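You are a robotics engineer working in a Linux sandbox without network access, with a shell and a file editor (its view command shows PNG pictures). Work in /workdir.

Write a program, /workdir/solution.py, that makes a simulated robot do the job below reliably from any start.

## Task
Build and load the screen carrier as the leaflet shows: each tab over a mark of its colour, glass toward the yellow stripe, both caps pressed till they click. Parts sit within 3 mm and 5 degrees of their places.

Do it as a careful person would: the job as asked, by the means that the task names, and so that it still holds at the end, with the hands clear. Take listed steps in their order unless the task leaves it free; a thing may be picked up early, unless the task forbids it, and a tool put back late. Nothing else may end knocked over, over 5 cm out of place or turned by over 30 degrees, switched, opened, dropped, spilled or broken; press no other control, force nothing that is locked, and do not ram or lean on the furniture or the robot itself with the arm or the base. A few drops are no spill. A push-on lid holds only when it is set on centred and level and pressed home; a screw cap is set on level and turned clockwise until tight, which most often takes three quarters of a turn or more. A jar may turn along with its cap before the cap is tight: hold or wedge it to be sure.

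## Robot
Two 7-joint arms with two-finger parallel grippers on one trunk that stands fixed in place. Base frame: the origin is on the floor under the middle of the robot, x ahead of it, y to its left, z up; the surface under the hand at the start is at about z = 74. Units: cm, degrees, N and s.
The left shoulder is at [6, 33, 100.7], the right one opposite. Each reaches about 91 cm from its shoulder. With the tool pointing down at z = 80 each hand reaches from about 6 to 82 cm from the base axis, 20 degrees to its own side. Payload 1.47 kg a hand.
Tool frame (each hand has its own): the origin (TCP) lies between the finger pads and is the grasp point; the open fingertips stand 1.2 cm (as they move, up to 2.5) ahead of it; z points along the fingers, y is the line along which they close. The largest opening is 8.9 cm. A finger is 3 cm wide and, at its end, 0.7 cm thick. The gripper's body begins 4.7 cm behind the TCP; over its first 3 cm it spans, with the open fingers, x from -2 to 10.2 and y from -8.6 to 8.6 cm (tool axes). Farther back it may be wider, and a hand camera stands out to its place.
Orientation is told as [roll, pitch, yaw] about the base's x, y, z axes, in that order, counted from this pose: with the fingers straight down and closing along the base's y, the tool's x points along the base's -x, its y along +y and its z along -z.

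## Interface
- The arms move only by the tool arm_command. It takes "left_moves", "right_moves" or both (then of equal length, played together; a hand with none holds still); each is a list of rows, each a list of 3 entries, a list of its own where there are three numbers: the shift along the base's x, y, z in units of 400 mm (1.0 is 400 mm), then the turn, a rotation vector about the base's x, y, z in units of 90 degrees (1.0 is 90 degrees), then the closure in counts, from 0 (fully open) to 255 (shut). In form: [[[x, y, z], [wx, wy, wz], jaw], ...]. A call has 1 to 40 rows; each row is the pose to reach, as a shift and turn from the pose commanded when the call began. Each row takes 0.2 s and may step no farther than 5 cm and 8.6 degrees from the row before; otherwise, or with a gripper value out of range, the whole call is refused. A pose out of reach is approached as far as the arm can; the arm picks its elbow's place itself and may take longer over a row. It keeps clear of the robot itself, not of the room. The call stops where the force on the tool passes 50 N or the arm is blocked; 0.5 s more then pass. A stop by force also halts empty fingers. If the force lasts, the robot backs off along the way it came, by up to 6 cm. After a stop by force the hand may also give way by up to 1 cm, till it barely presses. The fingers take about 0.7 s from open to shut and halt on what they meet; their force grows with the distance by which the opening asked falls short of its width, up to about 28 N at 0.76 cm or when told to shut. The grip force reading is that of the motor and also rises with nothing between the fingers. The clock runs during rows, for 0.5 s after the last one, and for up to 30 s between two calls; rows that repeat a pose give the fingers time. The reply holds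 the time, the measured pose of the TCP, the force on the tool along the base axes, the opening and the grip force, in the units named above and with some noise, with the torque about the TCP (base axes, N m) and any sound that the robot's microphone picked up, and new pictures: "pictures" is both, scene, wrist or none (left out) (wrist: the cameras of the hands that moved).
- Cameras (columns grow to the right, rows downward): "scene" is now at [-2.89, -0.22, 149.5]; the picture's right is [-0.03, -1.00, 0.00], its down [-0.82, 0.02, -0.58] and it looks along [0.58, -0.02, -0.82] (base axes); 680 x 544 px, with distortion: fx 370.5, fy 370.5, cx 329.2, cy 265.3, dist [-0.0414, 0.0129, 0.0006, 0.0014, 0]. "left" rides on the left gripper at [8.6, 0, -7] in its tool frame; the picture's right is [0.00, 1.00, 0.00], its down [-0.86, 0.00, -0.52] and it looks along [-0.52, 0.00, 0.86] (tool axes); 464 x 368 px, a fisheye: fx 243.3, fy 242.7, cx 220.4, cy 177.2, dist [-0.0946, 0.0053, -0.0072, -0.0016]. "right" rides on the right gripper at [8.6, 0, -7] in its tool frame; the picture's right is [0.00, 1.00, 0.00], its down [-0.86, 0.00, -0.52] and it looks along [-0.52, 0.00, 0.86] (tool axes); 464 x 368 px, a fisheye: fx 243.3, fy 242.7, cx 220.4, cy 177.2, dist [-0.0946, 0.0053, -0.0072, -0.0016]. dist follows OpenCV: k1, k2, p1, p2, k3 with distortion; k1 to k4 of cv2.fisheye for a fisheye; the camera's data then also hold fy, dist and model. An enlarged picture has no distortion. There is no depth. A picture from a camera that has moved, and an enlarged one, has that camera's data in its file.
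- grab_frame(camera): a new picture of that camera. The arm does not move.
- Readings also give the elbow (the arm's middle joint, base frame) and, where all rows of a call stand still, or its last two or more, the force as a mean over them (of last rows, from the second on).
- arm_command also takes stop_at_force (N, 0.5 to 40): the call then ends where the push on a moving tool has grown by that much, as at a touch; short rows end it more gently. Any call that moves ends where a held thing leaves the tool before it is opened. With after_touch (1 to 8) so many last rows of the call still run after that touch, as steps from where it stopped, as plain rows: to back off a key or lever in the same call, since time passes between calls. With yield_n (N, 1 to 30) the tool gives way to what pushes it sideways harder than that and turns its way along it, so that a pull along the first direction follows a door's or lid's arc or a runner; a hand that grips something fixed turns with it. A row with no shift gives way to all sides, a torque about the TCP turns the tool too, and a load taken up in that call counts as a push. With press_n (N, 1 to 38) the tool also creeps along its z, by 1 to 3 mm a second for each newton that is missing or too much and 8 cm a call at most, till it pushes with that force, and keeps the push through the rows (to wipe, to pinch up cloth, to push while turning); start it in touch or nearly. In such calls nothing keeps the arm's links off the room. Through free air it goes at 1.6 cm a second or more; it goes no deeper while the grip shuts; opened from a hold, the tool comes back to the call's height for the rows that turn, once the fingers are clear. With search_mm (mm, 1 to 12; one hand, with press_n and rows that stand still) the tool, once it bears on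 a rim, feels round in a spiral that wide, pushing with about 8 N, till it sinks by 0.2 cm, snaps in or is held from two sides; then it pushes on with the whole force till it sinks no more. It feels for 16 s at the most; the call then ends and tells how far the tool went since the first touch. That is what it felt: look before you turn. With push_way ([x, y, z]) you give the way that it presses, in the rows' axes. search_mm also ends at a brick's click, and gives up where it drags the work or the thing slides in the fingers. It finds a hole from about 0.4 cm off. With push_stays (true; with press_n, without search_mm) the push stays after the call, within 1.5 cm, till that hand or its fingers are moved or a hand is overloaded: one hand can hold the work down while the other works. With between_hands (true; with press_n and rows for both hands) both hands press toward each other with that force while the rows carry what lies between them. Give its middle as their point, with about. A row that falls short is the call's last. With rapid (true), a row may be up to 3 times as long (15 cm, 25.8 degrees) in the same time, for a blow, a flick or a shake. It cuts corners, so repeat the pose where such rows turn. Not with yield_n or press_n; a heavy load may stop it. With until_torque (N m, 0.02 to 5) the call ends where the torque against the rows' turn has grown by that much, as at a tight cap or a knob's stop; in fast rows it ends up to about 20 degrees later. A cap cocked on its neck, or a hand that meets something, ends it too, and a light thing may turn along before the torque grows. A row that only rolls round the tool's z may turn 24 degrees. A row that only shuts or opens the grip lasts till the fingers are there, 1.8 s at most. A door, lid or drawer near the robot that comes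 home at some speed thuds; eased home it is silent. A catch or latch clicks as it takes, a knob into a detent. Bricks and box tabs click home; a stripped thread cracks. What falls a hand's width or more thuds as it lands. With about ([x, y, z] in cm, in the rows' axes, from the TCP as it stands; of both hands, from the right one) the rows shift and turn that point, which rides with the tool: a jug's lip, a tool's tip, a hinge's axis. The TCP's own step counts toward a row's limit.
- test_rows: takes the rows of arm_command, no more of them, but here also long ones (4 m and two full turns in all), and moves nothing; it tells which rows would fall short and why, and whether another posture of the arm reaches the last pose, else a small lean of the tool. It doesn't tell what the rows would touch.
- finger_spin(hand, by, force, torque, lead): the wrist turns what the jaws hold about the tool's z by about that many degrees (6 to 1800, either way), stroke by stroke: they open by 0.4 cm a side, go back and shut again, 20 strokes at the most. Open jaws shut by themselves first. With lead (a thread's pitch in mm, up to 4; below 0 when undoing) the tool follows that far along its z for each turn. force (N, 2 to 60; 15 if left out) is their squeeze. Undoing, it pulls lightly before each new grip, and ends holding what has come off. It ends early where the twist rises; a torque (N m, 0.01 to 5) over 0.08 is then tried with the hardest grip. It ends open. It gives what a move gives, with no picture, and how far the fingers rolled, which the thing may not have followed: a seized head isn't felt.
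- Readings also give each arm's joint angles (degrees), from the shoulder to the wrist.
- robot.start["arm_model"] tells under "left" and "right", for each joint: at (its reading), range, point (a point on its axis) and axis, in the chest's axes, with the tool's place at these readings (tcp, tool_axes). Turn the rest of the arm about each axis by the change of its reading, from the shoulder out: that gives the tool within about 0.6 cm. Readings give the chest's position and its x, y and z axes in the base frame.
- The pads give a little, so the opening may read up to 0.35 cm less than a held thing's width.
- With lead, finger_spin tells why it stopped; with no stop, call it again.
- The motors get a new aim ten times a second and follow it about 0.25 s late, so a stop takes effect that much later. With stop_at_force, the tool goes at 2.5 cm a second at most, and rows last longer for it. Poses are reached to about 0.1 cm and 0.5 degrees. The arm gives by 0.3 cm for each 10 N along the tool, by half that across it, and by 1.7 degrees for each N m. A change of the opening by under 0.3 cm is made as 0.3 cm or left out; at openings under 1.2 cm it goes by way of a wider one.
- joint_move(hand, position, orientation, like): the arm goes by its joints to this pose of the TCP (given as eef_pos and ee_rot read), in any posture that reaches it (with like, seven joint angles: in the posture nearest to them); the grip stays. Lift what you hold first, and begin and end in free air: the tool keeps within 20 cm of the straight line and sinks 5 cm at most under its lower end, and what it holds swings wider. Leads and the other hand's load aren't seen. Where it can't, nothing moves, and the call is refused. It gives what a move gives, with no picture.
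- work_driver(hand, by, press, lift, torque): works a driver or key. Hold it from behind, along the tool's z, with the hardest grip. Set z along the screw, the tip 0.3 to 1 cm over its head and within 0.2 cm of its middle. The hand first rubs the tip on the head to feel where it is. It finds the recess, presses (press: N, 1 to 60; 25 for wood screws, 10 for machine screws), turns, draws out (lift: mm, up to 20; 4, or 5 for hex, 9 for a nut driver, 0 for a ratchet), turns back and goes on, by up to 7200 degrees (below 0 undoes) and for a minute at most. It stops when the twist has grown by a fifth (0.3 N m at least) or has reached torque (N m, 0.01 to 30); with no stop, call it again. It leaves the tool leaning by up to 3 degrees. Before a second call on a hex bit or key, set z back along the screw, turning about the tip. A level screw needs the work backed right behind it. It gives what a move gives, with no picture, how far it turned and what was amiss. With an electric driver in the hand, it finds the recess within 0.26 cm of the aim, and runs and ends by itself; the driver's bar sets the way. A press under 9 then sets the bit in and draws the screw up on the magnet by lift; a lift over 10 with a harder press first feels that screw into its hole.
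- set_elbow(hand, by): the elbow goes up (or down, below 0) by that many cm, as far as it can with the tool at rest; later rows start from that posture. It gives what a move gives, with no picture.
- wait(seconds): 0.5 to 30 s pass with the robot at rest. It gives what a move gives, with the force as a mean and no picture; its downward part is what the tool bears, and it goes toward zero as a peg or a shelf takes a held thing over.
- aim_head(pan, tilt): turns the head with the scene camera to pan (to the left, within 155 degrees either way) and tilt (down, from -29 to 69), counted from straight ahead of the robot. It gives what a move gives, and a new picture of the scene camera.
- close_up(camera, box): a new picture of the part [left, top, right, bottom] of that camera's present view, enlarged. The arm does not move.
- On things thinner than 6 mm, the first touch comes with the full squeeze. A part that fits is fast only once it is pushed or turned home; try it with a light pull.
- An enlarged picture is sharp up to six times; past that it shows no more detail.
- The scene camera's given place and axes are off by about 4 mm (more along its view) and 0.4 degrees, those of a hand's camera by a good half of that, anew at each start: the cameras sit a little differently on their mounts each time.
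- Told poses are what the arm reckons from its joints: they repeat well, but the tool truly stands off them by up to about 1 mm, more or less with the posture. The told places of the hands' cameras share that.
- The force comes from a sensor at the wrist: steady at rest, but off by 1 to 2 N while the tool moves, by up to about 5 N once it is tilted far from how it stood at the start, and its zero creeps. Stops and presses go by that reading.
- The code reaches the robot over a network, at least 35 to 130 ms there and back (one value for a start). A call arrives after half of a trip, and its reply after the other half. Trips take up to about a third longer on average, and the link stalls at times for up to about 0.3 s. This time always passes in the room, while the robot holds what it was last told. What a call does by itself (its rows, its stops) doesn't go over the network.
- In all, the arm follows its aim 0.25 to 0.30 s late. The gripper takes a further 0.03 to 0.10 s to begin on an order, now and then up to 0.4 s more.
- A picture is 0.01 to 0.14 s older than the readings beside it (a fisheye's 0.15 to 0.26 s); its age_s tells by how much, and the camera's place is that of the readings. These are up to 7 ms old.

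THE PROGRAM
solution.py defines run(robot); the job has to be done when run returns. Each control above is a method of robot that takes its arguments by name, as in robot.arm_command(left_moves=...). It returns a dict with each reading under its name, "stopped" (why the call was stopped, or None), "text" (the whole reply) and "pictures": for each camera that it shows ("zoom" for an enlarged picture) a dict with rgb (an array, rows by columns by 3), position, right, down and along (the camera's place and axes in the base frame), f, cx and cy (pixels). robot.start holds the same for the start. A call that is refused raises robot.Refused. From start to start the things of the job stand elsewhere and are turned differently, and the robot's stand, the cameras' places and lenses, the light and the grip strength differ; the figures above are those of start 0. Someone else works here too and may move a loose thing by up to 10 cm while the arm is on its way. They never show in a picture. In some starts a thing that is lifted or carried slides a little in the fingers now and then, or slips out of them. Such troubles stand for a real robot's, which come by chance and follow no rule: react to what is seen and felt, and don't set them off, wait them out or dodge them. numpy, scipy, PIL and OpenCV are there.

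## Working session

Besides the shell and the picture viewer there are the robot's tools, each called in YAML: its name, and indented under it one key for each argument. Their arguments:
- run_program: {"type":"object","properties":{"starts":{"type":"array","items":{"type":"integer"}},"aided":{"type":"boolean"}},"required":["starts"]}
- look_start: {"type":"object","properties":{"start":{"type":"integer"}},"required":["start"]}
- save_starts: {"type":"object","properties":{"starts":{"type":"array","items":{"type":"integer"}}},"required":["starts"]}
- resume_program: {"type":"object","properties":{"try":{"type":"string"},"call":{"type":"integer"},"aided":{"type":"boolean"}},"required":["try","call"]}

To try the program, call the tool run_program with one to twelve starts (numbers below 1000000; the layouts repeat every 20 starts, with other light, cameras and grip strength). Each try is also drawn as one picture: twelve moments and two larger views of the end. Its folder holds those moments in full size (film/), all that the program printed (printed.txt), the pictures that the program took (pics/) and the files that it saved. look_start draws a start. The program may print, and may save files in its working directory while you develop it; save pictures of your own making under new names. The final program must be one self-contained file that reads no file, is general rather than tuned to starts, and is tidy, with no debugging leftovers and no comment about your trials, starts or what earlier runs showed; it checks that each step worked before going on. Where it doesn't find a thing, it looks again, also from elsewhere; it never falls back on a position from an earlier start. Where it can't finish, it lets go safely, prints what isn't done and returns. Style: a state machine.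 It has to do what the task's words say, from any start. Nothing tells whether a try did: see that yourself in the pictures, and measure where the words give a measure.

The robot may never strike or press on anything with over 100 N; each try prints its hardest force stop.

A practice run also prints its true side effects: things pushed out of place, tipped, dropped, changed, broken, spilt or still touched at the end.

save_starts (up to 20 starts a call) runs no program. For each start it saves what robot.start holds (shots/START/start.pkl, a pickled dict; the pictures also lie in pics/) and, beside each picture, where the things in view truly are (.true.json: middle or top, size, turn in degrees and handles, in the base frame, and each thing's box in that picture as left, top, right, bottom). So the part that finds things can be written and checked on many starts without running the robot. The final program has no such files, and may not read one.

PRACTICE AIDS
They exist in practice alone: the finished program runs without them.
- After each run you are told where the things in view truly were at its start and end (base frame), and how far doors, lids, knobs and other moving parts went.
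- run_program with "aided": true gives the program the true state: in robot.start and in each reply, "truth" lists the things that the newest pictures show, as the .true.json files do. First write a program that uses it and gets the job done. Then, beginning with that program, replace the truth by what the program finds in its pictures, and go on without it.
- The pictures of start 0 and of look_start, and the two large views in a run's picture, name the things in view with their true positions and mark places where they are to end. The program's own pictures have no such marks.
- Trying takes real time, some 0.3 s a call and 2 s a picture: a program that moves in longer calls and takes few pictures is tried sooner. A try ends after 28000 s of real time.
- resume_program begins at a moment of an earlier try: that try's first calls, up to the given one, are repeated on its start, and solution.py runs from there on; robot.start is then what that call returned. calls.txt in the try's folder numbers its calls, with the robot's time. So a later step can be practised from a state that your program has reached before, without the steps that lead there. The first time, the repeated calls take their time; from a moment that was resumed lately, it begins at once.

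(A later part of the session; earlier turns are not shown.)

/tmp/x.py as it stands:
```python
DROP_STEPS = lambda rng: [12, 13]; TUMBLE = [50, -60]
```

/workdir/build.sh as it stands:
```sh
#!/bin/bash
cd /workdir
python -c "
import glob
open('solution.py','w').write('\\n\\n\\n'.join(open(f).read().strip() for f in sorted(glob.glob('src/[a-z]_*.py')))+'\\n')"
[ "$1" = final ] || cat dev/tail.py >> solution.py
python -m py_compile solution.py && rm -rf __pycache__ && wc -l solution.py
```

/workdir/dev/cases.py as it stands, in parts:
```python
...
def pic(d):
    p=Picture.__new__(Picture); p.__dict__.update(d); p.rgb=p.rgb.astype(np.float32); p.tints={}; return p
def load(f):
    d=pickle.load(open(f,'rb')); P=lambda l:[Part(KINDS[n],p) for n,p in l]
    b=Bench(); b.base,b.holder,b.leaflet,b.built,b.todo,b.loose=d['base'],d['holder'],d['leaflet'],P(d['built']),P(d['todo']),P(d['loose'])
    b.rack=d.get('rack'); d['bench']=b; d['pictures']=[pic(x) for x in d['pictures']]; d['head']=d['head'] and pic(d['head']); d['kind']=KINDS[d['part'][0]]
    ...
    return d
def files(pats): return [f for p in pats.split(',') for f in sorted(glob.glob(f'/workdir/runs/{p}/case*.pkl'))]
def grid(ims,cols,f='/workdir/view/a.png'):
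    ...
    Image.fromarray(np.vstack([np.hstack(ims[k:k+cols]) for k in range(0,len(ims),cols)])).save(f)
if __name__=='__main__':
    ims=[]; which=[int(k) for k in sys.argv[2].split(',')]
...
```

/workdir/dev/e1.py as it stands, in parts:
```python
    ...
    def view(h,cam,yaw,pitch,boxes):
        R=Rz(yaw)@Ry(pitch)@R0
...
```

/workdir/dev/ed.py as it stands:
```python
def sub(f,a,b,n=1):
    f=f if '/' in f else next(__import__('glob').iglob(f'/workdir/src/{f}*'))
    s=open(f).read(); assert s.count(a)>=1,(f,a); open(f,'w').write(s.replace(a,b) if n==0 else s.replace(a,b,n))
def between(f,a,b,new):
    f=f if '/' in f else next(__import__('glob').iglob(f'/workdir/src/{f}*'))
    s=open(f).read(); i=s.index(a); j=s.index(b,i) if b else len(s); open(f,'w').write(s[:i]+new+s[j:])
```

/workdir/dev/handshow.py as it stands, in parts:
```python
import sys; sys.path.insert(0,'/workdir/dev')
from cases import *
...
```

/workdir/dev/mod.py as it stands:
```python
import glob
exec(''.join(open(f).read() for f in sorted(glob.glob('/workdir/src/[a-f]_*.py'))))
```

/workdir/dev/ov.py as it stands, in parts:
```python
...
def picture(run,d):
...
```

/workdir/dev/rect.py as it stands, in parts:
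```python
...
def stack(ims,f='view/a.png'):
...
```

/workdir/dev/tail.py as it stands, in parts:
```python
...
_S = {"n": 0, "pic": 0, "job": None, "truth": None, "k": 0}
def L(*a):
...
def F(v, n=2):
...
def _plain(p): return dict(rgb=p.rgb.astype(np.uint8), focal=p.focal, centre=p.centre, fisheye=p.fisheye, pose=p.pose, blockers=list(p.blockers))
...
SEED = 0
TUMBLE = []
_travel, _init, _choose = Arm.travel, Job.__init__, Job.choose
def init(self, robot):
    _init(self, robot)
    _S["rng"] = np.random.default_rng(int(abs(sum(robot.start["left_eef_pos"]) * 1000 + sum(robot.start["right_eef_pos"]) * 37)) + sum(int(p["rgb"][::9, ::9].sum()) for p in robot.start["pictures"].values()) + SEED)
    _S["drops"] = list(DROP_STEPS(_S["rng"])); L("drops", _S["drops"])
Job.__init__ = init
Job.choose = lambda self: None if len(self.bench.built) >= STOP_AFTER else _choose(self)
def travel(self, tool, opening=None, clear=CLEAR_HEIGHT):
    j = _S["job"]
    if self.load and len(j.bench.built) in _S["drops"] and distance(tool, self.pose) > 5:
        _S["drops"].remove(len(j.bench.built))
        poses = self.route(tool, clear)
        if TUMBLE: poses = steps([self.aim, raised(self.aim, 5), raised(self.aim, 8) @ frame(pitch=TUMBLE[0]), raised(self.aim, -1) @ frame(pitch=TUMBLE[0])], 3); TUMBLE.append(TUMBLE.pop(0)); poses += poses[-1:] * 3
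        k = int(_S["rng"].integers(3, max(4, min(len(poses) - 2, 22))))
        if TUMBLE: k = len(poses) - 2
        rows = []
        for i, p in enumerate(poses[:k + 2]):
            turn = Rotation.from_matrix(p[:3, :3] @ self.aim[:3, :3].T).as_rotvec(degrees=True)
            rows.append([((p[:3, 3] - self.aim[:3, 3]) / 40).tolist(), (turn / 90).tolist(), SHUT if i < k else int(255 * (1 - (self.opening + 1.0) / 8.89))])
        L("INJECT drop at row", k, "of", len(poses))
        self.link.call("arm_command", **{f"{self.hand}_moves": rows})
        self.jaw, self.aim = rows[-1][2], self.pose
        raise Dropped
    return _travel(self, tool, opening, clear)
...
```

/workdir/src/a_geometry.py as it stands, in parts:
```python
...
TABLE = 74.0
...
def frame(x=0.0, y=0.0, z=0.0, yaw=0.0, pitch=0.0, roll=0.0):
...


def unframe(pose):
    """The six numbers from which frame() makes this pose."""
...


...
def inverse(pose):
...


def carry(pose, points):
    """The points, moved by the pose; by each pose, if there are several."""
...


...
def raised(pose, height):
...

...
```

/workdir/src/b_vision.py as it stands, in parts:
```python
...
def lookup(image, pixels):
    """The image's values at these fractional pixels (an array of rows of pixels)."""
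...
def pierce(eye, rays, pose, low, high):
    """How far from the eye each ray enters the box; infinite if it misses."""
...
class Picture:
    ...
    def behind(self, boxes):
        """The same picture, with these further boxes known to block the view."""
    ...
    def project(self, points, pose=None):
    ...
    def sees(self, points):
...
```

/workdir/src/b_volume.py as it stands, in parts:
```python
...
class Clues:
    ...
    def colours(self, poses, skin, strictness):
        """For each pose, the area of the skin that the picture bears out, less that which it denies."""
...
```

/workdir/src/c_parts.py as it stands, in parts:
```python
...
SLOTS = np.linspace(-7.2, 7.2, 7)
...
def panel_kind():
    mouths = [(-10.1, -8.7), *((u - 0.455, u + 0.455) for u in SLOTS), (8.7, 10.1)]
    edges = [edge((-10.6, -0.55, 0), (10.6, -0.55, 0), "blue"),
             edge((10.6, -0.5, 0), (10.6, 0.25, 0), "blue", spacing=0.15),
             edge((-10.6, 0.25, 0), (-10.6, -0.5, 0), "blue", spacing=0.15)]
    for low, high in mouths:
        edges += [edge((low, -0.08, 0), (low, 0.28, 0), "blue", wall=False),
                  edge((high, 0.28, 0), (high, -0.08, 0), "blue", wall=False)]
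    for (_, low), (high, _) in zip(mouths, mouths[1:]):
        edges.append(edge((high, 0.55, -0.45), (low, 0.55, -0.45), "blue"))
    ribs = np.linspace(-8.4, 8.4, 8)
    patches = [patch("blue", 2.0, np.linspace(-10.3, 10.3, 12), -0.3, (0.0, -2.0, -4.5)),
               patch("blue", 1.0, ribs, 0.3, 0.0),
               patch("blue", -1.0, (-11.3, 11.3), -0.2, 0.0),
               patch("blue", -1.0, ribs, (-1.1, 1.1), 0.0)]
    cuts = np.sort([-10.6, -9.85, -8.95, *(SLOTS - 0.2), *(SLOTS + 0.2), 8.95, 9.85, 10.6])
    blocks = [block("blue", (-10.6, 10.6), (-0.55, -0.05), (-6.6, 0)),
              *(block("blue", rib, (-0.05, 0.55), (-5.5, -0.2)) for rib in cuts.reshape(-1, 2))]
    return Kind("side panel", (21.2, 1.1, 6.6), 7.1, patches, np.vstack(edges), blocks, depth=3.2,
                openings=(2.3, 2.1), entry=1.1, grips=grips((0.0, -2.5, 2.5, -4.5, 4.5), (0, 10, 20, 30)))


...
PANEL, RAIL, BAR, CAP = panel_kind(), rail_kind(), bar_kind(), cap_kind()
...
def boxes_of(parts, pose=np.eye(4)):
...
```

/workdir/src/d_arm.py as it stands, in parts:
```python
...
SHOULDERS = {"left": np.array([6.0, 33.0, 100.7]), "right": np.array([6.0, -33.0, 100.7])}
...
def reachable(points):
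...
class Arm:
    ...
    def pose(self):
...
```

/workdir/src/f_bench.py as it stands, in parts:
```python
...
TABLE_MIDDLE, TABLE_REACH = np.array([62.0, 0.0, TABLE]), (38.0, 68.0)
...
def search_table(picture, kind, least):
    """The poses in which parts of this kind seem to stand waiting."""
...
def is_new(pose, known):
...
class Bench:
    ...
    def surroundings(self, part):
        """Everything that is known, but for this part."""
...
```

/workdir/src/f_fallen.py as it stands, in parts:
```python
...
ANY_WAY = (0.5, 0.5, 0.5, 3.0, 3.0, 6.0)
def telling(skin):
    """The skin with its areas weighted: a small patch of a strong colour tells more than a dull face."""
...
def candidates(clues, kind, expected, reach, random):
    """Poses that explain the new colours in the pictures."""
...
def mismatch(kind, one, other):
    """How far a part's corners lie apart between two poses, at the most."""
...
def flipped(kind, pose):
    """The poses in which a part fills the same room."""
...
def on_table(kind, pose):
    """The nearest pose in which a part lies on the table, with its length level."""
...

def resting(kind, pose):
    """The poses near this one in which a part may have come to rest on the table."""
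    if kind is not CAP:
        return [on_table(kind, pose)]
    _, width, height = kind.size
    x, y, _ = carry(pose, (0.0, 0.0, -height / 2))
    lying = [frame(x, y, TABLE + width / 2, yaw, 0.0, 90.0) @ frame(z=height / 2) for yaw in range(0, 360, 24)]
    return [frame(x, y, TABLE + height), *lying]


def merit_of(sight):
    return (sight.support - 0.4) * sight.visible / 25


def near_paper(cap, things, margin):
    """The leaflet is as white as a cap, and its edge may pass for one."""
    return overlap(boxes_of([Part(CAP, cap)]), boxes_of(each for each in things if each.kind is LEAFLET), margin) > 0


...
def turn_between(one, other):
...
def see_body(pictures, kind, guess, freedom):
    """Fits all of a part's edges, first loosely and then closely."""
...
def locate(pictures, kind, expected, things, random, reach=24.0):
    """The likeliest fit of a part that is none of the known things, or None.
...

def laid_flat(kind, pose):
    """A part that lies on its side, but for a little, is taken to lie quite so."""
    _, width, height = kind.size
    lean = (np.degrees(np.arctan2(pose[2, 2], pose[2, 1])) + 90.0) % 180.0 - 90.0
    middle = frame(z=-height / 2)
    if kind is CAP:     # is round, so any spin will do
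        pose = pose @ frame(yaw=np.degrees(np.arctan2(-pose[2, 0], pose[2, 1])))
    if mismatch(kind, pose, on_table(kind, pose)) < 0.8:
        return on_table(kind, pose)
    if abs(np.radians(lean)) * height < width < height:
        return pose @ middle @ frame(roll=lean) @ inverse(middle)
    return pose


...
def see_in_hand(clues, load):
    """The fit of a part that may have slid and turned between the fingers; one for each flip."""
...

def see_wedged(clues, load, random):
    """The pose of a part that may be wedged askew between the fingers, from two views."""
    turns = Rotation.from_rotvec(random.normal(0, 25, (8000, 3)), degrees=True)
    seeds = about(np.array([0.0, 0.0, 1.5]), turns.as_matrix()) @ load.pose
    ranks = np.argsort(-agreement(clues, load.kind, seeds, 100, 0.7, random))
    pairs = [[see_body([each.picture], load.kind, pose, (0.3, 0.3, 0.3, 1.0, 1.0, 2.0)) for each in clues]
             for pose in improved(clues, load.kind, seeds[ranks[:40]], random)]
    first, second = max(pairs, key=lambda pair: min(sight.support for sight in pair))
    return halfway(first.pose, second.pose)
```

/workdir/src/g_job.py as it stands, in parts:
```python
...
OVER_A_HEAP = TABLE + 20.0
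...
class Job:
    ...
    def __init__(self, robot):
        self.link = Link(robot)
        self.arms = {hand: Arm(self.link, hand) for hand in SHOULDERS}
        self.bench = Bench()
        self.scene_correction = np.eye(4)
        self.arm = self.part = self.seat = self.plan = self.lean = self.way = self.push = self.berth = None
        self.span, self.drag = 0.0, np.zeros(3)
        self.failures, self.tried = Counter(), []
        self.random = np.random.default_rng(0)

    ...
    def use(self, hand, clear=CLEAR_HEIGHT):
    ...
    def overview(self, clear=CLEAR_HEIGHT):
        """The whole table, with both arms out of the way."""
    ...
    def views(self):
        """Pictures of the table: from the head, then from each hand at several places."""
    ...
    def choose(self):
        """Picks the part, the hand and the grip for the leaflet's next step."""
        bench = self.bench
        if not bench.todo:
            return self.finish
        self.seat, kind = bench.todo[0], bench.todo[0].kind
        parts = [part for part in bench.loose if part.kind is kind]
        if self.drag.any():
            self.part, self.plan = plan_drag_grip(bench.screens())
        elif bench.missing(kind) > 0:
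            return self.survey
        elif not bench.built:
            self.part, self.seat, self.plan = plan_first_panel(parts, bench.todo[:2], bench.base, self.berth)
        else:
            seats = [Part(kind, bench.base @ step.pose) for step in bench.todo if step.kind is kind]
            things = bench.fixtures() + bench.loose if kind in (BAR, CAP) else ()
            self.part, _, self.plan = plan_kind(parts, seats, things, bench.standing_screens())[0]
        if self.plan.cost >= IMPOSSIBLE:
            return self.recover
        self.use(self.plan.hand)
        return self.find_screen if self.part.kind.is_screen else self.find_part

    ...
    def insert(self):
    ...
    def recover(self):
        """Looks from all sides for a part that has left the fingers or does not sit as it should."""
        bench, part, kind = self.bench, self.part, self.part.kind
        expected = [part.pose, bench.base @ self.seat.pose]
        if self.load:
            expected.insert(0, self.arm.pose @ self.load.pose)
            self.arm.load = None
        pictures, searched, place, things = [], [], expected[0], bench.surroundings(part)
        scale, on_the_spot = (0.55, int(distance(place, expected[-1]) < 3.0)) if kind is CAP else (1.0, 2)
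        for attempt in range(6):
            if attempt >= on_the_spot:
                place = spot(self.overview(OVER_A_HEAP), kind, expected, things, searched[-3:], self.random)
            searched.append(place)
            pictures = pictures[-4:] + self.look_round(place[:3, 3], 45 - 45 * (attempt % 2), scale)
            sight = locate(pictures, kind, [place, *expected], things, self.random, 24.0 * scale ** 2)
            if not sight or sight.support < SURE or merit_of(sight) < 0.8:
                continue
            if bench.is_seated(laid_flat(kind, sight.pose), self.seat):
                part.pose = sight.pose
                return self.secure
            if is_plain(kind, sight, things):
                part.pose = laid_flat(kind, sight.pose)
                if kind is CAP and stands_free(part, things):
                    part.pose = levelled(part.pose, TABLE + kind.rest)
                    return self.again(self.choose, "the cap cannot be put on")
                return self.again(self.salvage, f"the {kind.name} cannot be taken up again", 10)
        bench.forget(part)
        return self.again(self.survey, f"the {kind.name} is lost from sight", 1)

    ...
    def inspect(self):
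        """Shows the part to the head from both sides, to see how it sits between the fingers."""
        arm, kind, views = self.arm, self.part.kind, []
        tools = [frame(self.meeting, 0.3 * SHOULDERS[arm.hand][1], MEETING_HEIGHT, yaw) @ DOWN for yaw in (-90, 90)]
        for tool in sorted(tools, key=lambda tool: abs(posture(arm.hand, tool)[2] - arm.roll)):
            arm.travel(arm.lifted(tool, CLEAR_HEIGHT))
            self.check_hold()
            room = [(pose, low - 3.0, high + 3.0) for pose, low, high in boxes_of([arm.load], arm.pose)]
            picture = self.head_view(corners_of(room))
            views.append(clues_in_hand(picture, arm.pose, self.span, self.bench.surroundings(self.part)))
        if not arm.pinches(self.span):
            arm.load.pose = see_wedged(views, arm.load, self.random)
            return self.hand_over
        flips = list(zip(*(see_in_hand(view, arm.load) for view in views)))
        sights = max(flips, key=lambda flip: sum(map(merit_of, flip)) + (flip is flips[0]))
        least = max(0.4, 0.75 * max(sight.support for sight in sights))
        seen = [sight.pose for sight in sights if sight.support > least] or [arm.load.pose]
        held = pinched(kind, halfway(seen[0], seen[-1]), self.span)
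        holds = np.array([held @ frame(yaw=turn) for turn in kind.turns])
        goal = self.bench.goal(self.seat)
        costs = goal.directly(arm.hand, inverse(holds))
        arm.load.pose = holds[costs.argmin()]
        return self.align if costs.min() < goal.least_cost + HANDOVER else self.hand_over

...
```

View /workdir/view/a.png

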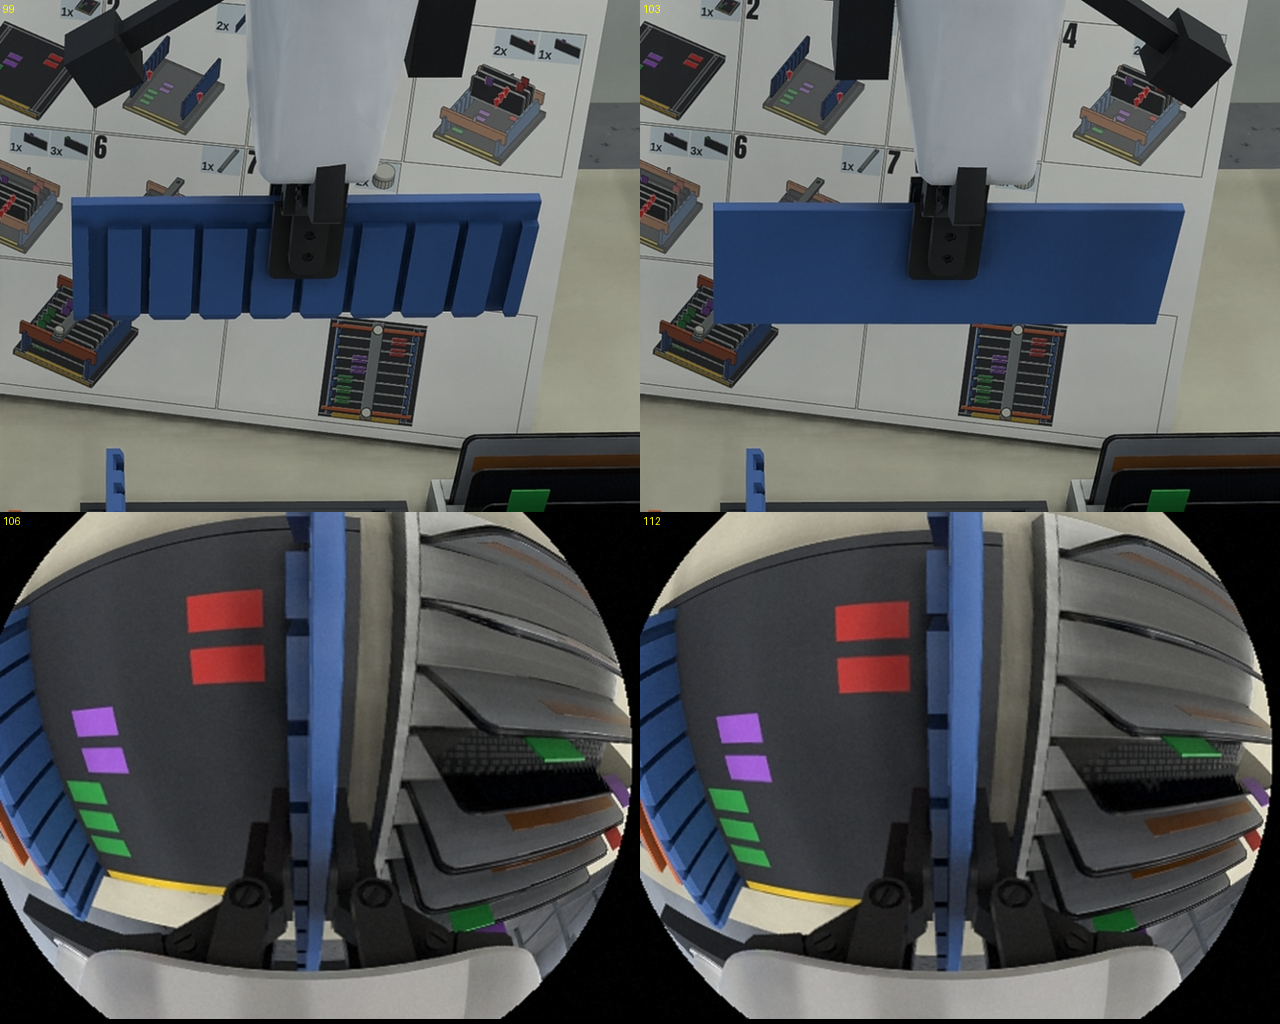

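```bash
cd /workdir && ls dev; ls runs/*/hand*.pkl | wc -l; sed -n 1,40p dev/hands.py 2>/dev/null
```

```text
brief.sh
capneg.py
caps2.py
capset.py
capshow.py
capsit.py
capsit2.py
capstat.py
capvar.py
cases.py
e1.py
e2.py
e3.py
e4.py
e5.py
e6.py
e7.py
e8.py
ed.py
exp.py
exp2.py
exp3.py
facing.py
firsts.py
handshow.py
hazard.py
held.py
ins.py
insp.py
lg.sh
lib0.py
lib1.py
mod.py
montage.py
ov.py
pic.py
reach.py
rect.py
redrop.py
resume.sh
salv.sh
scrstat.py
scrstop.py
sheet.py
show.py
summ.py
surv.py
t_cal.py
t_cal2.py
t_cal3.py
t_cap.py
t_clash.py
t_col.py
t_crowd.py
t_face.py
t_fall.py
t_far.py
t_gain.py
t_hand.py
t_hold.py
t_hook.py
t_lines.py
t_one.py
t_pass.py
t_plan.py
t_plan2.py
t_plan3.py
t_post.py
t_rect.py
t_salv.py
t_scores.py
t_scr.py
t_search.py
t_shove.py
t_stock.py
t_stock2.py
t_view.py
t_wedge.py
t_z.py
tail.py
tally.sh
varsum.sh
x_press.py
x_pull.py
x_step.py
x_var.py
458
```

```bash
cd /workdir && cat dev/handshow.py | head -30; cat > dev/flips.py <<'E'
"""Panels seen in the hand from the ribbed side: rectified views."""
import sys; sys.path.insert(0,'/workdir/dev')
from cases import *
def rect(p,pose,y=.55,k=15):
    xs=np.arange(-11.5,11.5,1/k); zs=np.arange(1,-7.6,-1/k)
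    X,Z=np.meshgrid(xs,zs); P=np.stack([X,0*X+y,Z],-1)
    return lookup(p.rgb,p.project(carry(pose,P))).astype(np.uint8)
def cases():
    for f in sorted(glob.glob('/workdir/runs/0[5-9]*/hand*.pkl'),key=lambda f:(f.split('/')[-2],int(f.split('hand')[-1][:-4]))):
        d=pickle.load(open(f,'rb'))
        if d['kind']!='side panel' or len(d['found'])<4: continue
        p=pic(d['picture']); pose=d['found'][0]
        if p.pose[2,3]>120: p.pose=inverse(d['tool'])@p.pose
        if carry(inverse(pose),p.pose[:3,3])[1]>0: yield f.split('/')[-2].replace('start','')+':'+f.split('hand')[-1][:-4],d,p
if __name__=='__main__':
    ims=[]
    for name,d,p in cases():
        im=rect(p,d['found'][0]).copy(); cv2.putText(im,name,(4,12),0,.45,(255,0,255),1); ims.append(im)
    print(len(ims)); grid(ims[-40:],4)
E
python3 dev/flips.py
```

```text
import sys; sys.path.insert(0,'/workdir/dev')
from cases import *
ims=[]
for a in sys.argv[1:]:
    r,cs=a.split(':')
    for c in cs.split(','):
        d=pickle.load(open(f'/workdir/runs/{r}/hand{c}.pkl','rb')); p=pic(d['picture']); kind=KINDS[d['kind']]
        im=d['picture']['rgb'].copy()
        for x,y in p.project(corners_of([(d['tool']@d['found'][0],*kind.boxes[0])])): cv2.circle(im,(int(x),int(y)),3,(255,0,0),-1)
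        s=320/max(im.shape[:2]); im=cv2.resize(im,None,fx=s,fy=s,interpolation=cv2.INTER_AREA); cv2.putText(im,c,(4,16),0,.6,(255,0,255),2); ims.append(im)
grid(ims,4)
25
```

View /workdir/view/a.png

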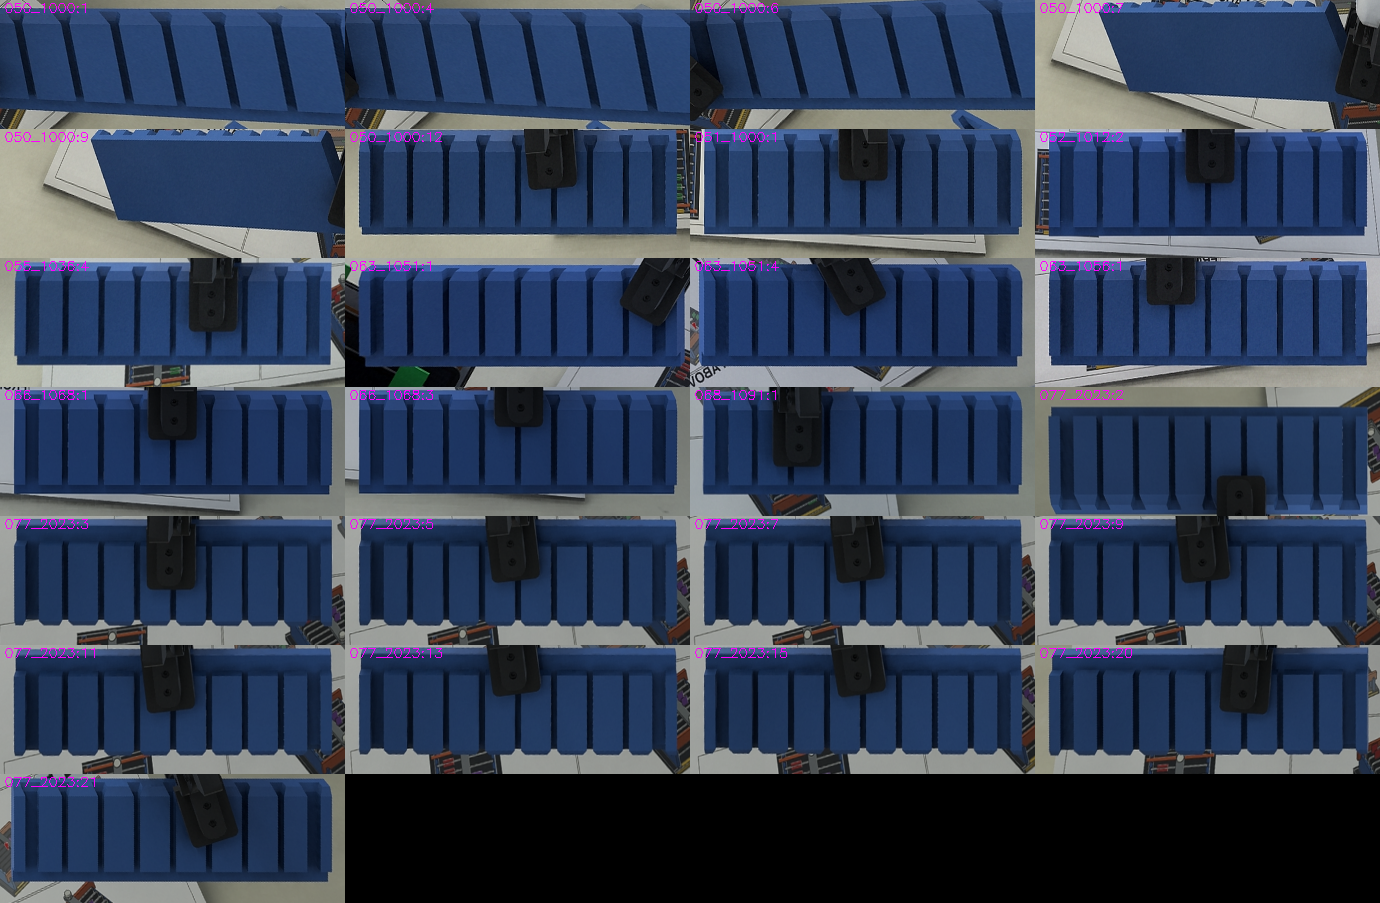

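```bash
cd /workdir && python3 - <<'E'
import sys; sys.path.insert(0,'dev')
from ed import *
sub('src/f_fallen.py','''def see_wedged(''','''def right_way_up(picture, panel):
    """By how much a panel's slots show darker at its top than at its foot, where they have ended."""
    def darkness(z):
        points = carry(panel, [(u + aside, 0.55, z) for u in SLOTS for aside in np.linspace(-0.6, 0.6, 13)])
        bright = np.log(lookup(picture.rgb, picture.project(points)[None]).sum(-1) + 10.0).reshape(len(SLOTS), -1)
        return np.median(np.median(bright, axis=1) - bright.min(axis=1))

    return darkness(-0.8) - darkness(-5.8)


def see_wedged(''')
E
./build.sh; cat > dev/flips2.py <<'E'
import sys; sys.path.insert(0,'/workdir/dev')
from cases import *
for f in sorted(glob.glob('/workdir/runs/0[4-9]*/hand*.pkl'),key=lambda f:(f.split('/')[-2],int(f.split('hand')[-1][:-4]))):
    d=pickle.load(open(f,'rb'))
    if d['kind']!='side panel' or len(d['found'])<4 or '050_' in f: continue
    p=pic(d['picture']); p.pose=inverse(d['tool'])@p.pose
    print(f[14:-4].replace('start','').replace('/hand',':'),'rib' if carry(inverse(d['found'][0]),p.pose[:3,3])[1]>0 else 'flat',*[f"{right_way_up(p,q):.2f}" for q in d['found']],end=' | ')
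E
python3 dev/flips2.py
```

```text
2833 solution.py
040_68:1 flat -0.01 -0.00 0.00 0.01 | 040_68:2 rib -0.94 1.09 1.02 -1.09 | 040_69:1 rib -0.91 0.01 0.91 -0.01 | 040_69:2 flat 0.01 -0.01 -0.01 0.01 | 040_69:3 rib 0.74 -0.94 0.33 0.94 | 040_69:4 flat 0.03 0.02 -0.05 -0.04 | 040_69:5 rib 0.85 0.51 -0.89 -0.52 | 040_69:6 flat 0.06 -0.07 -0.03 0.00 | 040_69:7 flat 0.27 -0.01 -0.33 -0.02 | 040_69:8 flat -0.03 0.17 0.04 -0.59 | 040_69:9 flat 0.01 0.05 -0.01 0.00 | 040_69:10 rib 0.76 -0.95 -0.84 1.01 | 040_70:1 flat -0.01 0.02 0.01 -0.03 | 040_70:2 flat 0.02 -0.05 -0.02 -0.00 | 040_70:3 flat 0.08 -0.11 -0.08 -0.00 | 040_70:4 rib 0.88 -0.92 -0.87 0.92 | 040_70:5 flat 0.00 -0.00 -0.01 0.00 | 040_70:6 flat -0.01 0.00 0.00 -0.16 | 040_70:7 flat 0.04 0.00 -0.04 -0.01 | 040_70:8 rib 0.84 -0.90 -0.85 0.90 | 040_71:1 rib 0.94 -1.08 -0.84 1.08 | 040_71:2 flat 0.05 0.03 -0.04 -0.03 | 040_72:1 flat -0.01 -0.02 -0.01 -0.01 | 040_72:2 flat -0.06 0.22 0.03 -0.20 | 040_72:3 rib 0.94 -1.07 -0.84 1.06 | 040_72:4 flat 0.09 0.01 -0.08 -0.02 | 040_72:5 rib 0.85 -0.98 0.67 1.00 | 040_72:6 flat 0.05 -0.87 -0.11 -0.01 | 040_73:1 rib 0.23 -0.83 -0.20 0.88 | 040_73:2 rib -0.58 0.18 0.51 -0.27 | 040_73:3 rib 0.81 -0.83 -0.56 0.81 | 040_73:4 flat 0.03 0.05 -0.20 -0.01 | 040_73:5 flat -0.03 0.00 0.01 -0.04 | 040_73:6 flat 0.02 0.02 -0.05 0.01 | 040_73:7 flat 0.18 0.02 -0.21 -0.04 | 040_73:8 rib 0.90 -0.90 -0.88 0.90 | 043_105:1 flat 0.31 0.02 -0.26 -0.02 | 043_105:2 flat -0.01 0.04 0.00 -0.33 | 043_105:3 flat 0.04 0.00 -0.04 -0.02 | 043_105:4 rib 0.82 -0.91 -0.84 0.95 | 044_111:1 rib 0.90 -0.94 -0.92 0.96 | 044_111:2 flat 0.01 0.00 -0.01 -0.00 | 044_112:1 rib 0.77 -0.80 -0.79 0.86 | 044_112:2 flat 0.06 0.01 -0.07 -0.01 | 044_116:1 flat 0.05 0.04 -0.05 -0.04 | 044_116:2 rib 0.80 -0.94 -0.80 0.95 | 051_1000:1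 rib 0.98 -1.10 -0.92 1.09 | 051_1000:2 flat 0.03 0.01 -0.03 -0.02 | 052_1012:1 flat 0.09 0.02 -0.08 -0.03 | 052_1012:2 rib 0.62 -0.78 -0.62 0.78 | 055_1036:1 flat 0.40 0.01 -0.29 0.00 | 055_1036:2 flat -0.07 0.06 0.07 -0.08 | 055_1036:3 flat 0.01 -0.05 -0.01 -0.01 | 055_1036:4 rib 0.72 -0.89 -0.90 0.89 | 063_1051:1 rib 0.94 -0.69 -0.78 0.69 | 063_1051:2 flat 0.00 -0.00 -0.01 -0.00 | 063_1051:3 flat 0.09 0.02 -0.11 -0.04 | 063_1051:4 rib 1.24 -0.84 -1.17 0.85 | 063_1056:1 rib 0.83 -0.86 -0.79 0.97 | 063_1056:2 flat 0.01 0.01 -0.01 -0.00 | 066_1068:1 rib 0.89 -1.01 -0.87 1.02 | 066_1068:2 flat 0.06 0.01 -0.04 -0.02 | 066_1068:3 rib 0.96 -0.90 -0.94 0.89 | 066_1068:4 flat 0.01 0.00 -0.01 -0.00 | 068_1091:1 rib 0.89 -0.87 -0.87 0.85 | 068_1091:2 flat 0.00 0.01 -0.01 -0.01 | 077_2023:1 flat -0.12 -0.01 0.12 0.00 | 077_2023:2 rib -0.94 1.09 0.94 -1.10 | 077_2023:3 rib -0.56 -1.11 0.53 1.12 | 077_2023:4 flat 0.02 0.01 -0.01 0.00 | 077_2023:5 rib -0.54 -1.12 0.54 1.12 | 077_2023:6 flat 0.06 0.02 -0.06 -0.00 | 077_2023:7 rib -0.58 -1.16 0.56 1.14 | 077_2023:8 flat 0.07 0.01 -0.06 -0.01 | 077_2023:9 rib -0.49 -1.16 0.50 1.16 | 077_2023:10 flat 0.05 0.01 -0.06 -0.01 | 077_2023:11 rib -0.63 -1.21 0.72 1.20 | 077_2023:12 flat 0.07 0.01 -0.06 -0.01 | 077_2023:13 rib -0.75 -1.17 0.76 1.18 | 077_2023:14 flat 0.04 0.01 -0.04 -0.01 | 077_2023:15 rib -0.37 -1.17 0.66 1.17 | 077_2023:16 flat 0.13 0.03 -0.13 -0.02 | 077_2023:17 flat -0.02 0.01 0.02 0.01 | 077_2023:18 flat -0.40 0.00 0.47 -0.38 | 077_2023:19 flat 0.01 -0.20 -0.02 -0.01 | 077_2023:20 rib -0.22 -1.10 0.28 1.11 | 077_2023:21 rib 1.00 -1.11 -0.98 1.13 | 077_2023:22 flat 0.04 0.02 -0.03 -0.03 | 
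```

```bash
cd /workdir && python3 - <<'E'
import sys; sys.path.insert(0,'dev')
from ed import *
between('src/f_fallen.py','def right_way_up(','def see_wedged(','''def likeliest_flip(views, load):
    """The fits, one for each view, of the way round in which the part most likely sits between the fingers."""
    flips = list(zip(*(see_in_hand(view, load) for view in views)))
    return max(flips, key=lambda flip: (flip is flips[0]) + sum(
        merit_of(sight) + right_way_up(view.picture, load.kind, sight.pose) for view, sight in zip(views, flip)))


''')
sub('src/f_fallen.py','''def near_paper(''','''def right_way_up(picture, kind, pose):
    """The merit of a panel whose slots show as dark lines at its top, and not at its foot."""
    def darkness(z):
        points = carry(pose, [(u + aside, 0.55, z) for u in SLOTS for aside in np.linspace(-0.6, 0.6, 13)])
        bright = np.log(lookup(picture.rgb, picture.project(points)[None]).sum(-1) + 10.0).reshape(len(SLOTS), -1)
        return np.median(np.median(bright, axis=1) - bright.min(axis=1))

    return 3.0 * np.clip(darkness(-0.8) - darkness(-5.8), -0.5, 0.5) if kind is PANEL else 0.0


def near_paper(''')
sub('src/g_job.py','''        flips = list(zip(*(see_in_hand(view, arm.load) for view in views)))
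        sights = max(flips, key=lambda flip: sum(map(merit_of, flip)) + (flip is flips[0]))
''','''        sights = likeliest_flip(views, arm.load)
''')
E
./build.sh; cat > dev/flips3.py <<'E'
import sys; sys.path.insert(0,'/workdir/dev')
from cases import *
for f in files('0[4-9]*'):
    d=pickle.load(open(f,'rb'))
    if d['part'][0]!='side panel' or d['found'] is None: continue
    d=load(f); b=d['bench']; things=b.surroundings(None); pose=d['found']
    pics=[p.behind(boxes_of(things)) for p in d['pictures']]
    S=[see_body(pics,PANEL,q,ANY_WAY) for q in flipped(PANEL,pose)]
    print(f[14:-4].replace('start','').replace('/case',':').ljust(12),f"roll {unframe(pose)[5]:4.0f}",*[f"| {merit_of(s):4.1f} {sum(right_way_up(p,PANEL,s.pose) for p in pics):4.1f}" for s in S])
E
python3 dev/flips3.py
```

```text
2839 solution.py
040_68:1     roll -111 | 10.4 -2.1 |  0.2  0.2 |  8.5  1.0 | -3.6 -0.4
040_68:2     roll -109 | 10.4  0.0 | -2.2  0.1 | 10.4 -0.0 | -4.1 -0.1
040_68:3     roll -114 | 10.0 -0.1 | -2.6  0.1 | 10.0  0.1 | -4.6 -0.1
040_69:1     roll -119 |  3.6 -0.7 | -1.7 -2.3 |  2.9  1.5 | -1.3  1.1
040_69:2     roll -151 |  8.2 -0.3 |  4.7  0.1 |  7.6  0.2 | -1.9  0.1
040_69:3     roll  -86 | 12.7  0.1 | -5.9 -0.0 | 12.7 -0.1 |  0.6  0.1
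040_70:1     roll  -93 |  5.9  0.0 | -3.5  0.0 |  5.9 -0.0 | -5.9 -0.1
040_70:2     roll  -96 | 10.7 -0.0 | -3.4 -0.0 | 10.6  0.0 | -4.5 -0.0
040_71:1     roll  -21 |  4.8  2.5 | -0.4 -0.6 |  3.5 -1.8 | -0.9  0.5
040_71:2     roll   -2 | 10.5  4.6 | -0.1 -1.3 |  7.7 -5.0 |  0.6  1.0
040_71:3     roll   -2 | -0.2 -0.6 | -0.5  0.0 | -0.3 -0.1 | -0.3  0.7
040_71:4     roll   -9 | -0.5 -1.4 | -1.5 -0.5 | -1.5  1.7 | -1.6  1.1
040_71:5     roll  -14 |  0.0  0.0 |  1.8 -0.0 | -0.1 -0.0 |  0.4  0.0
040_71:6     roll  -92 | -0.0  1.0 | -0.3 -0.0 | -0.0 -1.0 | -0.3  0.0
040_71:7     roll  -88 |  0.0  0.2 | -0.8 -0.0 | -0.9 -0.1 | -0.9  0.0
040_71:8     roll -111 | -0.3  0.7 | -0.4 -0.3 | -0.2 -0.7 | -0.3  0.3
040_72:1     roll  -80 | 11.2  0.1 | -6.1 -0.1 | 11.3 -0.1 | -1.9 -0.0
040_72:2     roll  -31 |  9.6  2.5 |  0.1 -0.2 |  6.9 -2.6 |  0.2  0.1
040_73:1     roll   96 | 14.8 -5.5 | 10.2 -3.4 | 15.1  5.7 |  9.8  3.1
040_73:2     roll  -90 | 10.8  0.0 | -2.3 -0.1 | 10.9 -0.0 | -4.9 -0.0
043_105:1    roll  -89 | 12.1 -0.1 | -2.0 -0.0 | 12.2  0.1 | -5.3  0.0
044_116:1    roll  -26 |  5.9  1.4 |  2.2 -1.6 |  4.8 -0.0 |  1.5  1.2
050_1000:1   roll   30 | 15.8  4.3 |  1.2  0.9 |  8.0 -3.3 |  2.5 -0.6
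051_1000:1   roll   -2 |  8.5  3.8 | -1.9 -2.4 |  4.0 -3.2 | -0.9  2.4
055_1036:1   roll  -90 | 12.7 -0.0 | -3.9  0.0 | 12.7  0.0 | -3.2  0.0
063_1051:1   roll   -2 | 11.1  5.7 | -0.3 -1.4 |  8.2 -5.8 |  0.8  1.6
063_1056:1   roll   -2 |  9.6  5.0 |  0.4 -0.6 |  8.7 -3.5 |  1.6  1.0
068_1091:1   roll   -4 |  9.6  4.2 |  1.0 -1.0 |  8.2 -4.4 |  1.0  0.8
077_2023:1   roll -145 |  8.3 -0.3 |  1.1  0.1 |  7.7  0.4 | -2.0 -0.5
077_2023:2   roll  -92 | 10.6  0.0 | -1.7  0.0 | 10.6  0.0 | -5.1  0.0
```

```bash
cd /workdir && python3 - <<'E'
import sys; sys.path.insert(0,'dev')
from ed import *
between('src/f_fallen.py','    def likeliest(guesses):','    sight = likeliest(candidates','''    def worth(sight):
        return (merit_of(sight) - (kind is not CAP) * turn_between(sight.pose, expected[0]) / 150
                + sum(each.colours(sight.pose[None], telling(kind.skin), 0.5)[0] for each in clues)
                + sum(right_way_up(picture, kind, sight.pose) for picture in pictures))

    def likeliest(guesses):
        sights = [see_body(pictures, kind, guess, ANY_WAY) for guess in guesses]
        twins = [pose for thing in things if thing.kind.size == kind.size for pose in flipped(kind, thing.pose)]
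        sights = [sight for sight in sights if all(mismatch(kind, sight.pose, twin) > 1.2 for twin in twins)]
        return max(sights, default=None, key=worth)

''')
E
./build.sh; for s in 2028 2030 2039; do grep -n "aim_head" runs/077_start$s/log.txt | tail -14 | head -3; grep -n "INJECT" -A1 runs/077_start$s/log.txt | cut -c1-100; done; grep -c . runs/077_start2028/calls.txt; awk '$1>=345 && $1<=400' runs/077_start2028/calls.txt | grep "close_up\|aim_head" | head -20; cat dev/pic.py
```

```text
2842 solution.py
506:    #289 aim_head {'pan': 0.0, 'tilt': 48.0} 
550:    #312 aim_head {'pan': 0.0, 'tilt': 48.0} 
560:    #327 aim_head {'pan': 0.0, 'tilt': 48.0} 
546:INJECT drop at row 10 of 20
547-    #310 t598 r n12 [65.20 -18.45 91.71] [-0.1 15.0 104.2] F [0.2 0.2 -0.2] M [-0.02 0.02 -0.03]
52:    #36 aim_head {'pan': 0.0, 'tilt': 48.0} 
513:    #289 aim_head {'pan': 0.0, 'tilt': 48.0} 
523:    #304 aim_head {'pan': 0.0, 'tilt': 48.0} 
509:INJECT drop at row 12 of 19
510-    #287 t527 l n14 [64.11 -2.46 92.41] [0.0 15.2 101.1] F [0.2 -0.7 -0.4] M [0.09 0.02 0.00] o 
480:    #257 aim_head {'pan': 0.0, 'tilt': 48.0} 
489:    #271 aim_head {'pan': 0.0, 'tilt': 48.0} 
497:    #284 aim_head {'pan': 0.0, 'tilt': 48.0} 
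476:INJECT drop at row 19 of 23
477-    #255 t504 r n21 [54.75 5.59 93.19] [0.0 0.2 87.3] F [0.2 0.4 0.7] M [-0.05 0.03 -0.01] o 3.1
512
345 704.5 s close_up
357 755.3 s aim_head
358 755.4 s close_up
359 755.5 s close_up
360 755.6 s close_up
370 803.9 s aim_head
371 804.0 s close_up
372 804.1 s close_up
373 804.2 s close_up
384 864.8 s aim_head
385 864.9 s close_up
386 865.0 s close_up
387 865.1 s close_up
399 915.9 s aim_head
400 916.0 s close_up
# pic.py RUN call,call,.. [cols] [size]: pictures by call number
import sys,glob; sys.path.insert(0,'/workdir/dev')
from PIL import Image, ImageDraw
def rundir(r): return sorted(glob.glob(f'/workdir/runs/{r}*'))[0]
def picfile(run,call):
    calls=[int(l.split()[0]) for l in open(rundir(run)+'/calls.txt') if l.split()[-1] in ('grab_frame','close_up','aim_head')]
    fs=[f for f in sorted(glob.glob(f"{rundir(run)}/pics/*.png"),key=lambda f:int(f.split('/')[-1].split('_')[0])) if '/000_' not in f]
    return fs[calls.index(call)]
if __name__=='__main__':
    cols=int(sys.argv[3]) if len(sys.argv)>3 else 2; sz=int(sys.argv[4]) if len(sys.argv)>4 else 640
    items=[(x.split(':')[0],int(x.split(':')[1])) if ':' in x else (sys.argv[1],int(x)) for x in sys.argv[2].split(',')]
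    ims=[Image.open(picfile(*x)).convert('RGB') for x in items]
    hh=max(int(sz*i.height/max(i.width,i.height)) for i in ims)
    W=Image.new('RGB',(cols*sz,((len(ims)+cols-1)//cols)*hh))
    for k,(x,im) in enumerate(zip(items,ims)):
        s=sz/max(im.size); im=im.resize((int(im.width*s),int(im.height*s)),Image.LANCZOS)
        ImageDraw.Draw(im).text((3,3),str(x[1]),fill=(255,255,0)); W.paste(im,((k%cols)*sz,(k//cols)*hh))
    W.save('/workdir/view/a.png')
```

```bash
cd /workdir && python3 dev/pic.py 077_start2028 359,360,077_start2030:306,077_start2030:307 4 400
```

```text
(no output)
```

View /workdir/view/a.png

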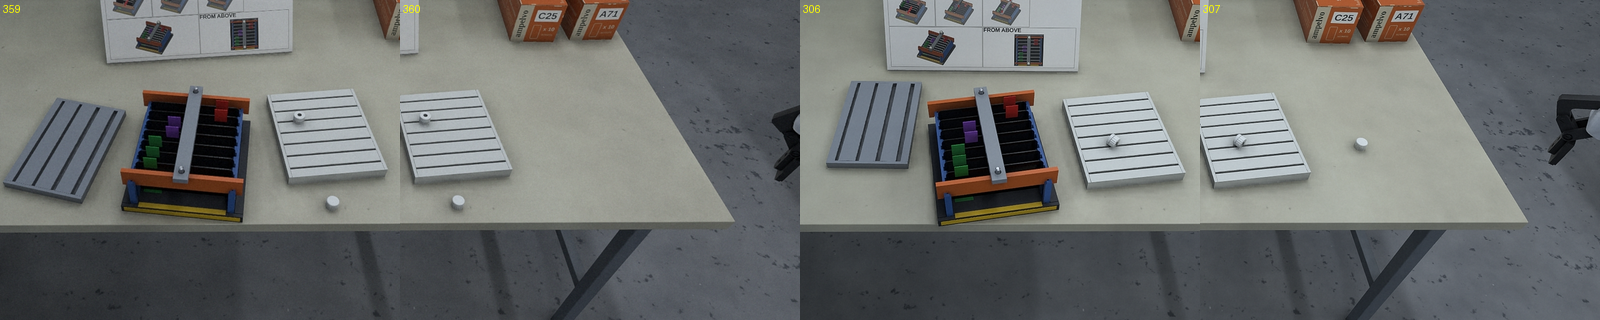

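```bash
cd /workdir && grep -n "def reachable" -A4 src/*.py && python3 - <<'E'
import sys; sys.path.insert(0,'dev')
from ed import *
between('src/f_fallen.py','def resting(','def merit_of','''def floor_under(points, things):
    """The height of the highest known thing at each of these places."""
    above, down = points * (1, 1, 0) + (0, 0, 2 * TABLE), np.array([0.0, 0.0, -1.0])
    return np.maximum(TABLE, 2 * TABLE - np.min([pierce(above, down, *each) for each in boxes_of(things)], axis=0))


def resting(kind, pose, things):
    """The poses near this one in which a part may have come to rest."""
    if kind is not CAP:
        return [on_table(kind, pose)]
    _, width, height = kind.size
    middle = carry(pose, (0.0, 0.0, -height / 2))
    floor = frame(*middle[:2], floor_under(middle, things))
    lying = [floor @ frame(0.0, 0.0, width / 2, yaw, 0.0, 90.0) @ frame(z=height / 2) for yaw in range(0, 360, 24)]
    return [raised(floor, height), *lying]


''')
between('src/f_fallen.py','    sight = likeliest(candidates','def laid_flat','''    sight = likeliest(candidates(clues, kind, expected, reach, random) + expected + resting(kind, expected[0], things))
    sight = sight and likeliest([sight.pose, *resting(kind, sight.pose, things)])
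    return likeliest(flipped(kind, sight.pose)) if sight and not kind.is_screen else sight


def newcomers(picture, before, things):
    """The poses of caps that would stand where a picture differs from an earlier one, the clearest first."""
    grid = np.stack(np.meshgrid(*(np.arange(-reach, reach, 0.3) for reach in TABLE_REACH), [0.0]), -1)[:, :, 0]
    grid += TABLE_MIDDLE
    grid[..., 2] = floor_under(grid, things) + CAP.size[2] / 2
    now, then = (np.log(lookup(each.rgb, each.project(grid)).sum(-1) + 60.0) for each in (picture, before))
    change = ndimage.gaussian_filter(np.abs(now - then - np.median(now - then)) * picture.sees(grid), 2.5)
    peaks = (change == ndimage.maximum_filter(change, 15)) & (change > np.median(change) + 0.03) & reachable(grid)
    return [raised(frame(*place), CAP.size[2] / 2) for place in grid[peaks][np.argsort(-change[peaks])[:3]]]


def spot(picture, before, kind, expected, things, searched, random):
    """Roughly where a picture of the whole table shows the part, or else where it was last seen."""
    if kind is not CAP:
        sight = locate([picture], kind, expected, things, random, 60.0)
        return sight.pose if sight else expected[0]
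    picture, known = picture.behind(boxes_of(things)), [thing.pose for thing in things if thing.kind is CAP]
    poses = (newcomers(picture, before, things) if before else []) + search_table(picture, CAP, 0.55)
    poses = [pose for pose in poses if is_new(pose, known)]
    return min(poses + expected[:1], key=lambda pose: (not is_new(pose, searched), near_paper(pose, things, 3.0)))


''')
sub('src/g_job.py','''        self.span, self.drag = 0.0, np.zeros(3)
''','''        self.span, self.drag = 0.0, np.zeros(3)
        self.before, self.vacated = None, []    # the table's picture before a cap was taken, and that cap's pose
''')
sub('src/g_job.py','''        self.use(self.plan.hand)
        return self.find_screen''','''        if kind is CAP:
            self.before, self.vacated = self.overview(), [self.part.pose]
        self.use(self.plan.hand)
        return self.find_screen''')
sub('src/g_job.py','''pictures, searched, place, things = [], [], expected[0], bench.surroundings(part)''','''pictures, searched, place, things = [], list(self.vacated), expected[0], bench.surroundings(part)''')
sub('src/g_job.py','''spot(self.overview(OVER_A_HEAP), kind, expected''','''spot(self.overview(OVER_A_HEAP), self.before, kind, expected''')
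sub('dev/tail.py','''        k = int(_S["rng"].integers(3, max(4, min(len(poses) - 2, 22))))
        if TUMBLE: k = len(poses) - 2
''','''        k = int(_S["rng"].integers(3, max(4, min(len(poses) - 2, 22))))
        if OVER:
            at = (getattr(j.bench, OVER[0]) @ frame(*_S["rng"].uniform(-1, 1, 2) * OVER[1]))[:3, 3]
            goal = self.aim @ frame(pitch=_S["rng"].choice([0, 25, 40]) * np.sign((self.aim[:3, 0] * (1, 1, 0)) @ (self.aim[:3, 3] - SHOULDERS[self.hand]) + 1e-6)); goal[:3, 3] = at[0], at[1], TABLE + OVER[2]
            _travel(self, goal); poses = [goal] * 5
        if TUMBLE or OVER: k = len(poses) - 2
''')
sub('dev/tail.py','TUMBLE = []\n','''TUMBLE = []
OVER = None
_newcomers = newcomers
def newcomers(picture, before, things):
    r = _newcomers(picture, before, things); L("      newcomers", *[F(p[:3, 3], 1) for p in r])
    _pickle.dump((_plain(picture), _plain(before), [(p.kind.name, p.pose) for p in things]), open(f"new{_S['n']}.pkl", "wb"))
    return r
''')
E
./build.sh; awk 'length>120' src/*.py; echo 'DROP_STEPS = lambda rng: [12, 13]; OVER = ("holder", 6, 11)' > /tmp/x.py; dev/resume.sh 077_start2028 12 /tmp/x.py
```

```text
src/d_arm.py:39:def reachable(points):
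src/d_arm.py-40-    return np.min([norm(points - shoulder) for shoulder in SHOULDERS.values()], axis=0) < REACH
src/d_arm.py-41-
src/d_arm.py-42-
src/d_arm.py-43-def within_reach(hand, tool, limit=STRETCH):
2874 solution.py
                place = spot(self.overview(OVER_A_HEAP), self.before, kind, expected, things, searched[-3:], self.random)
STATE 12 call 299
```

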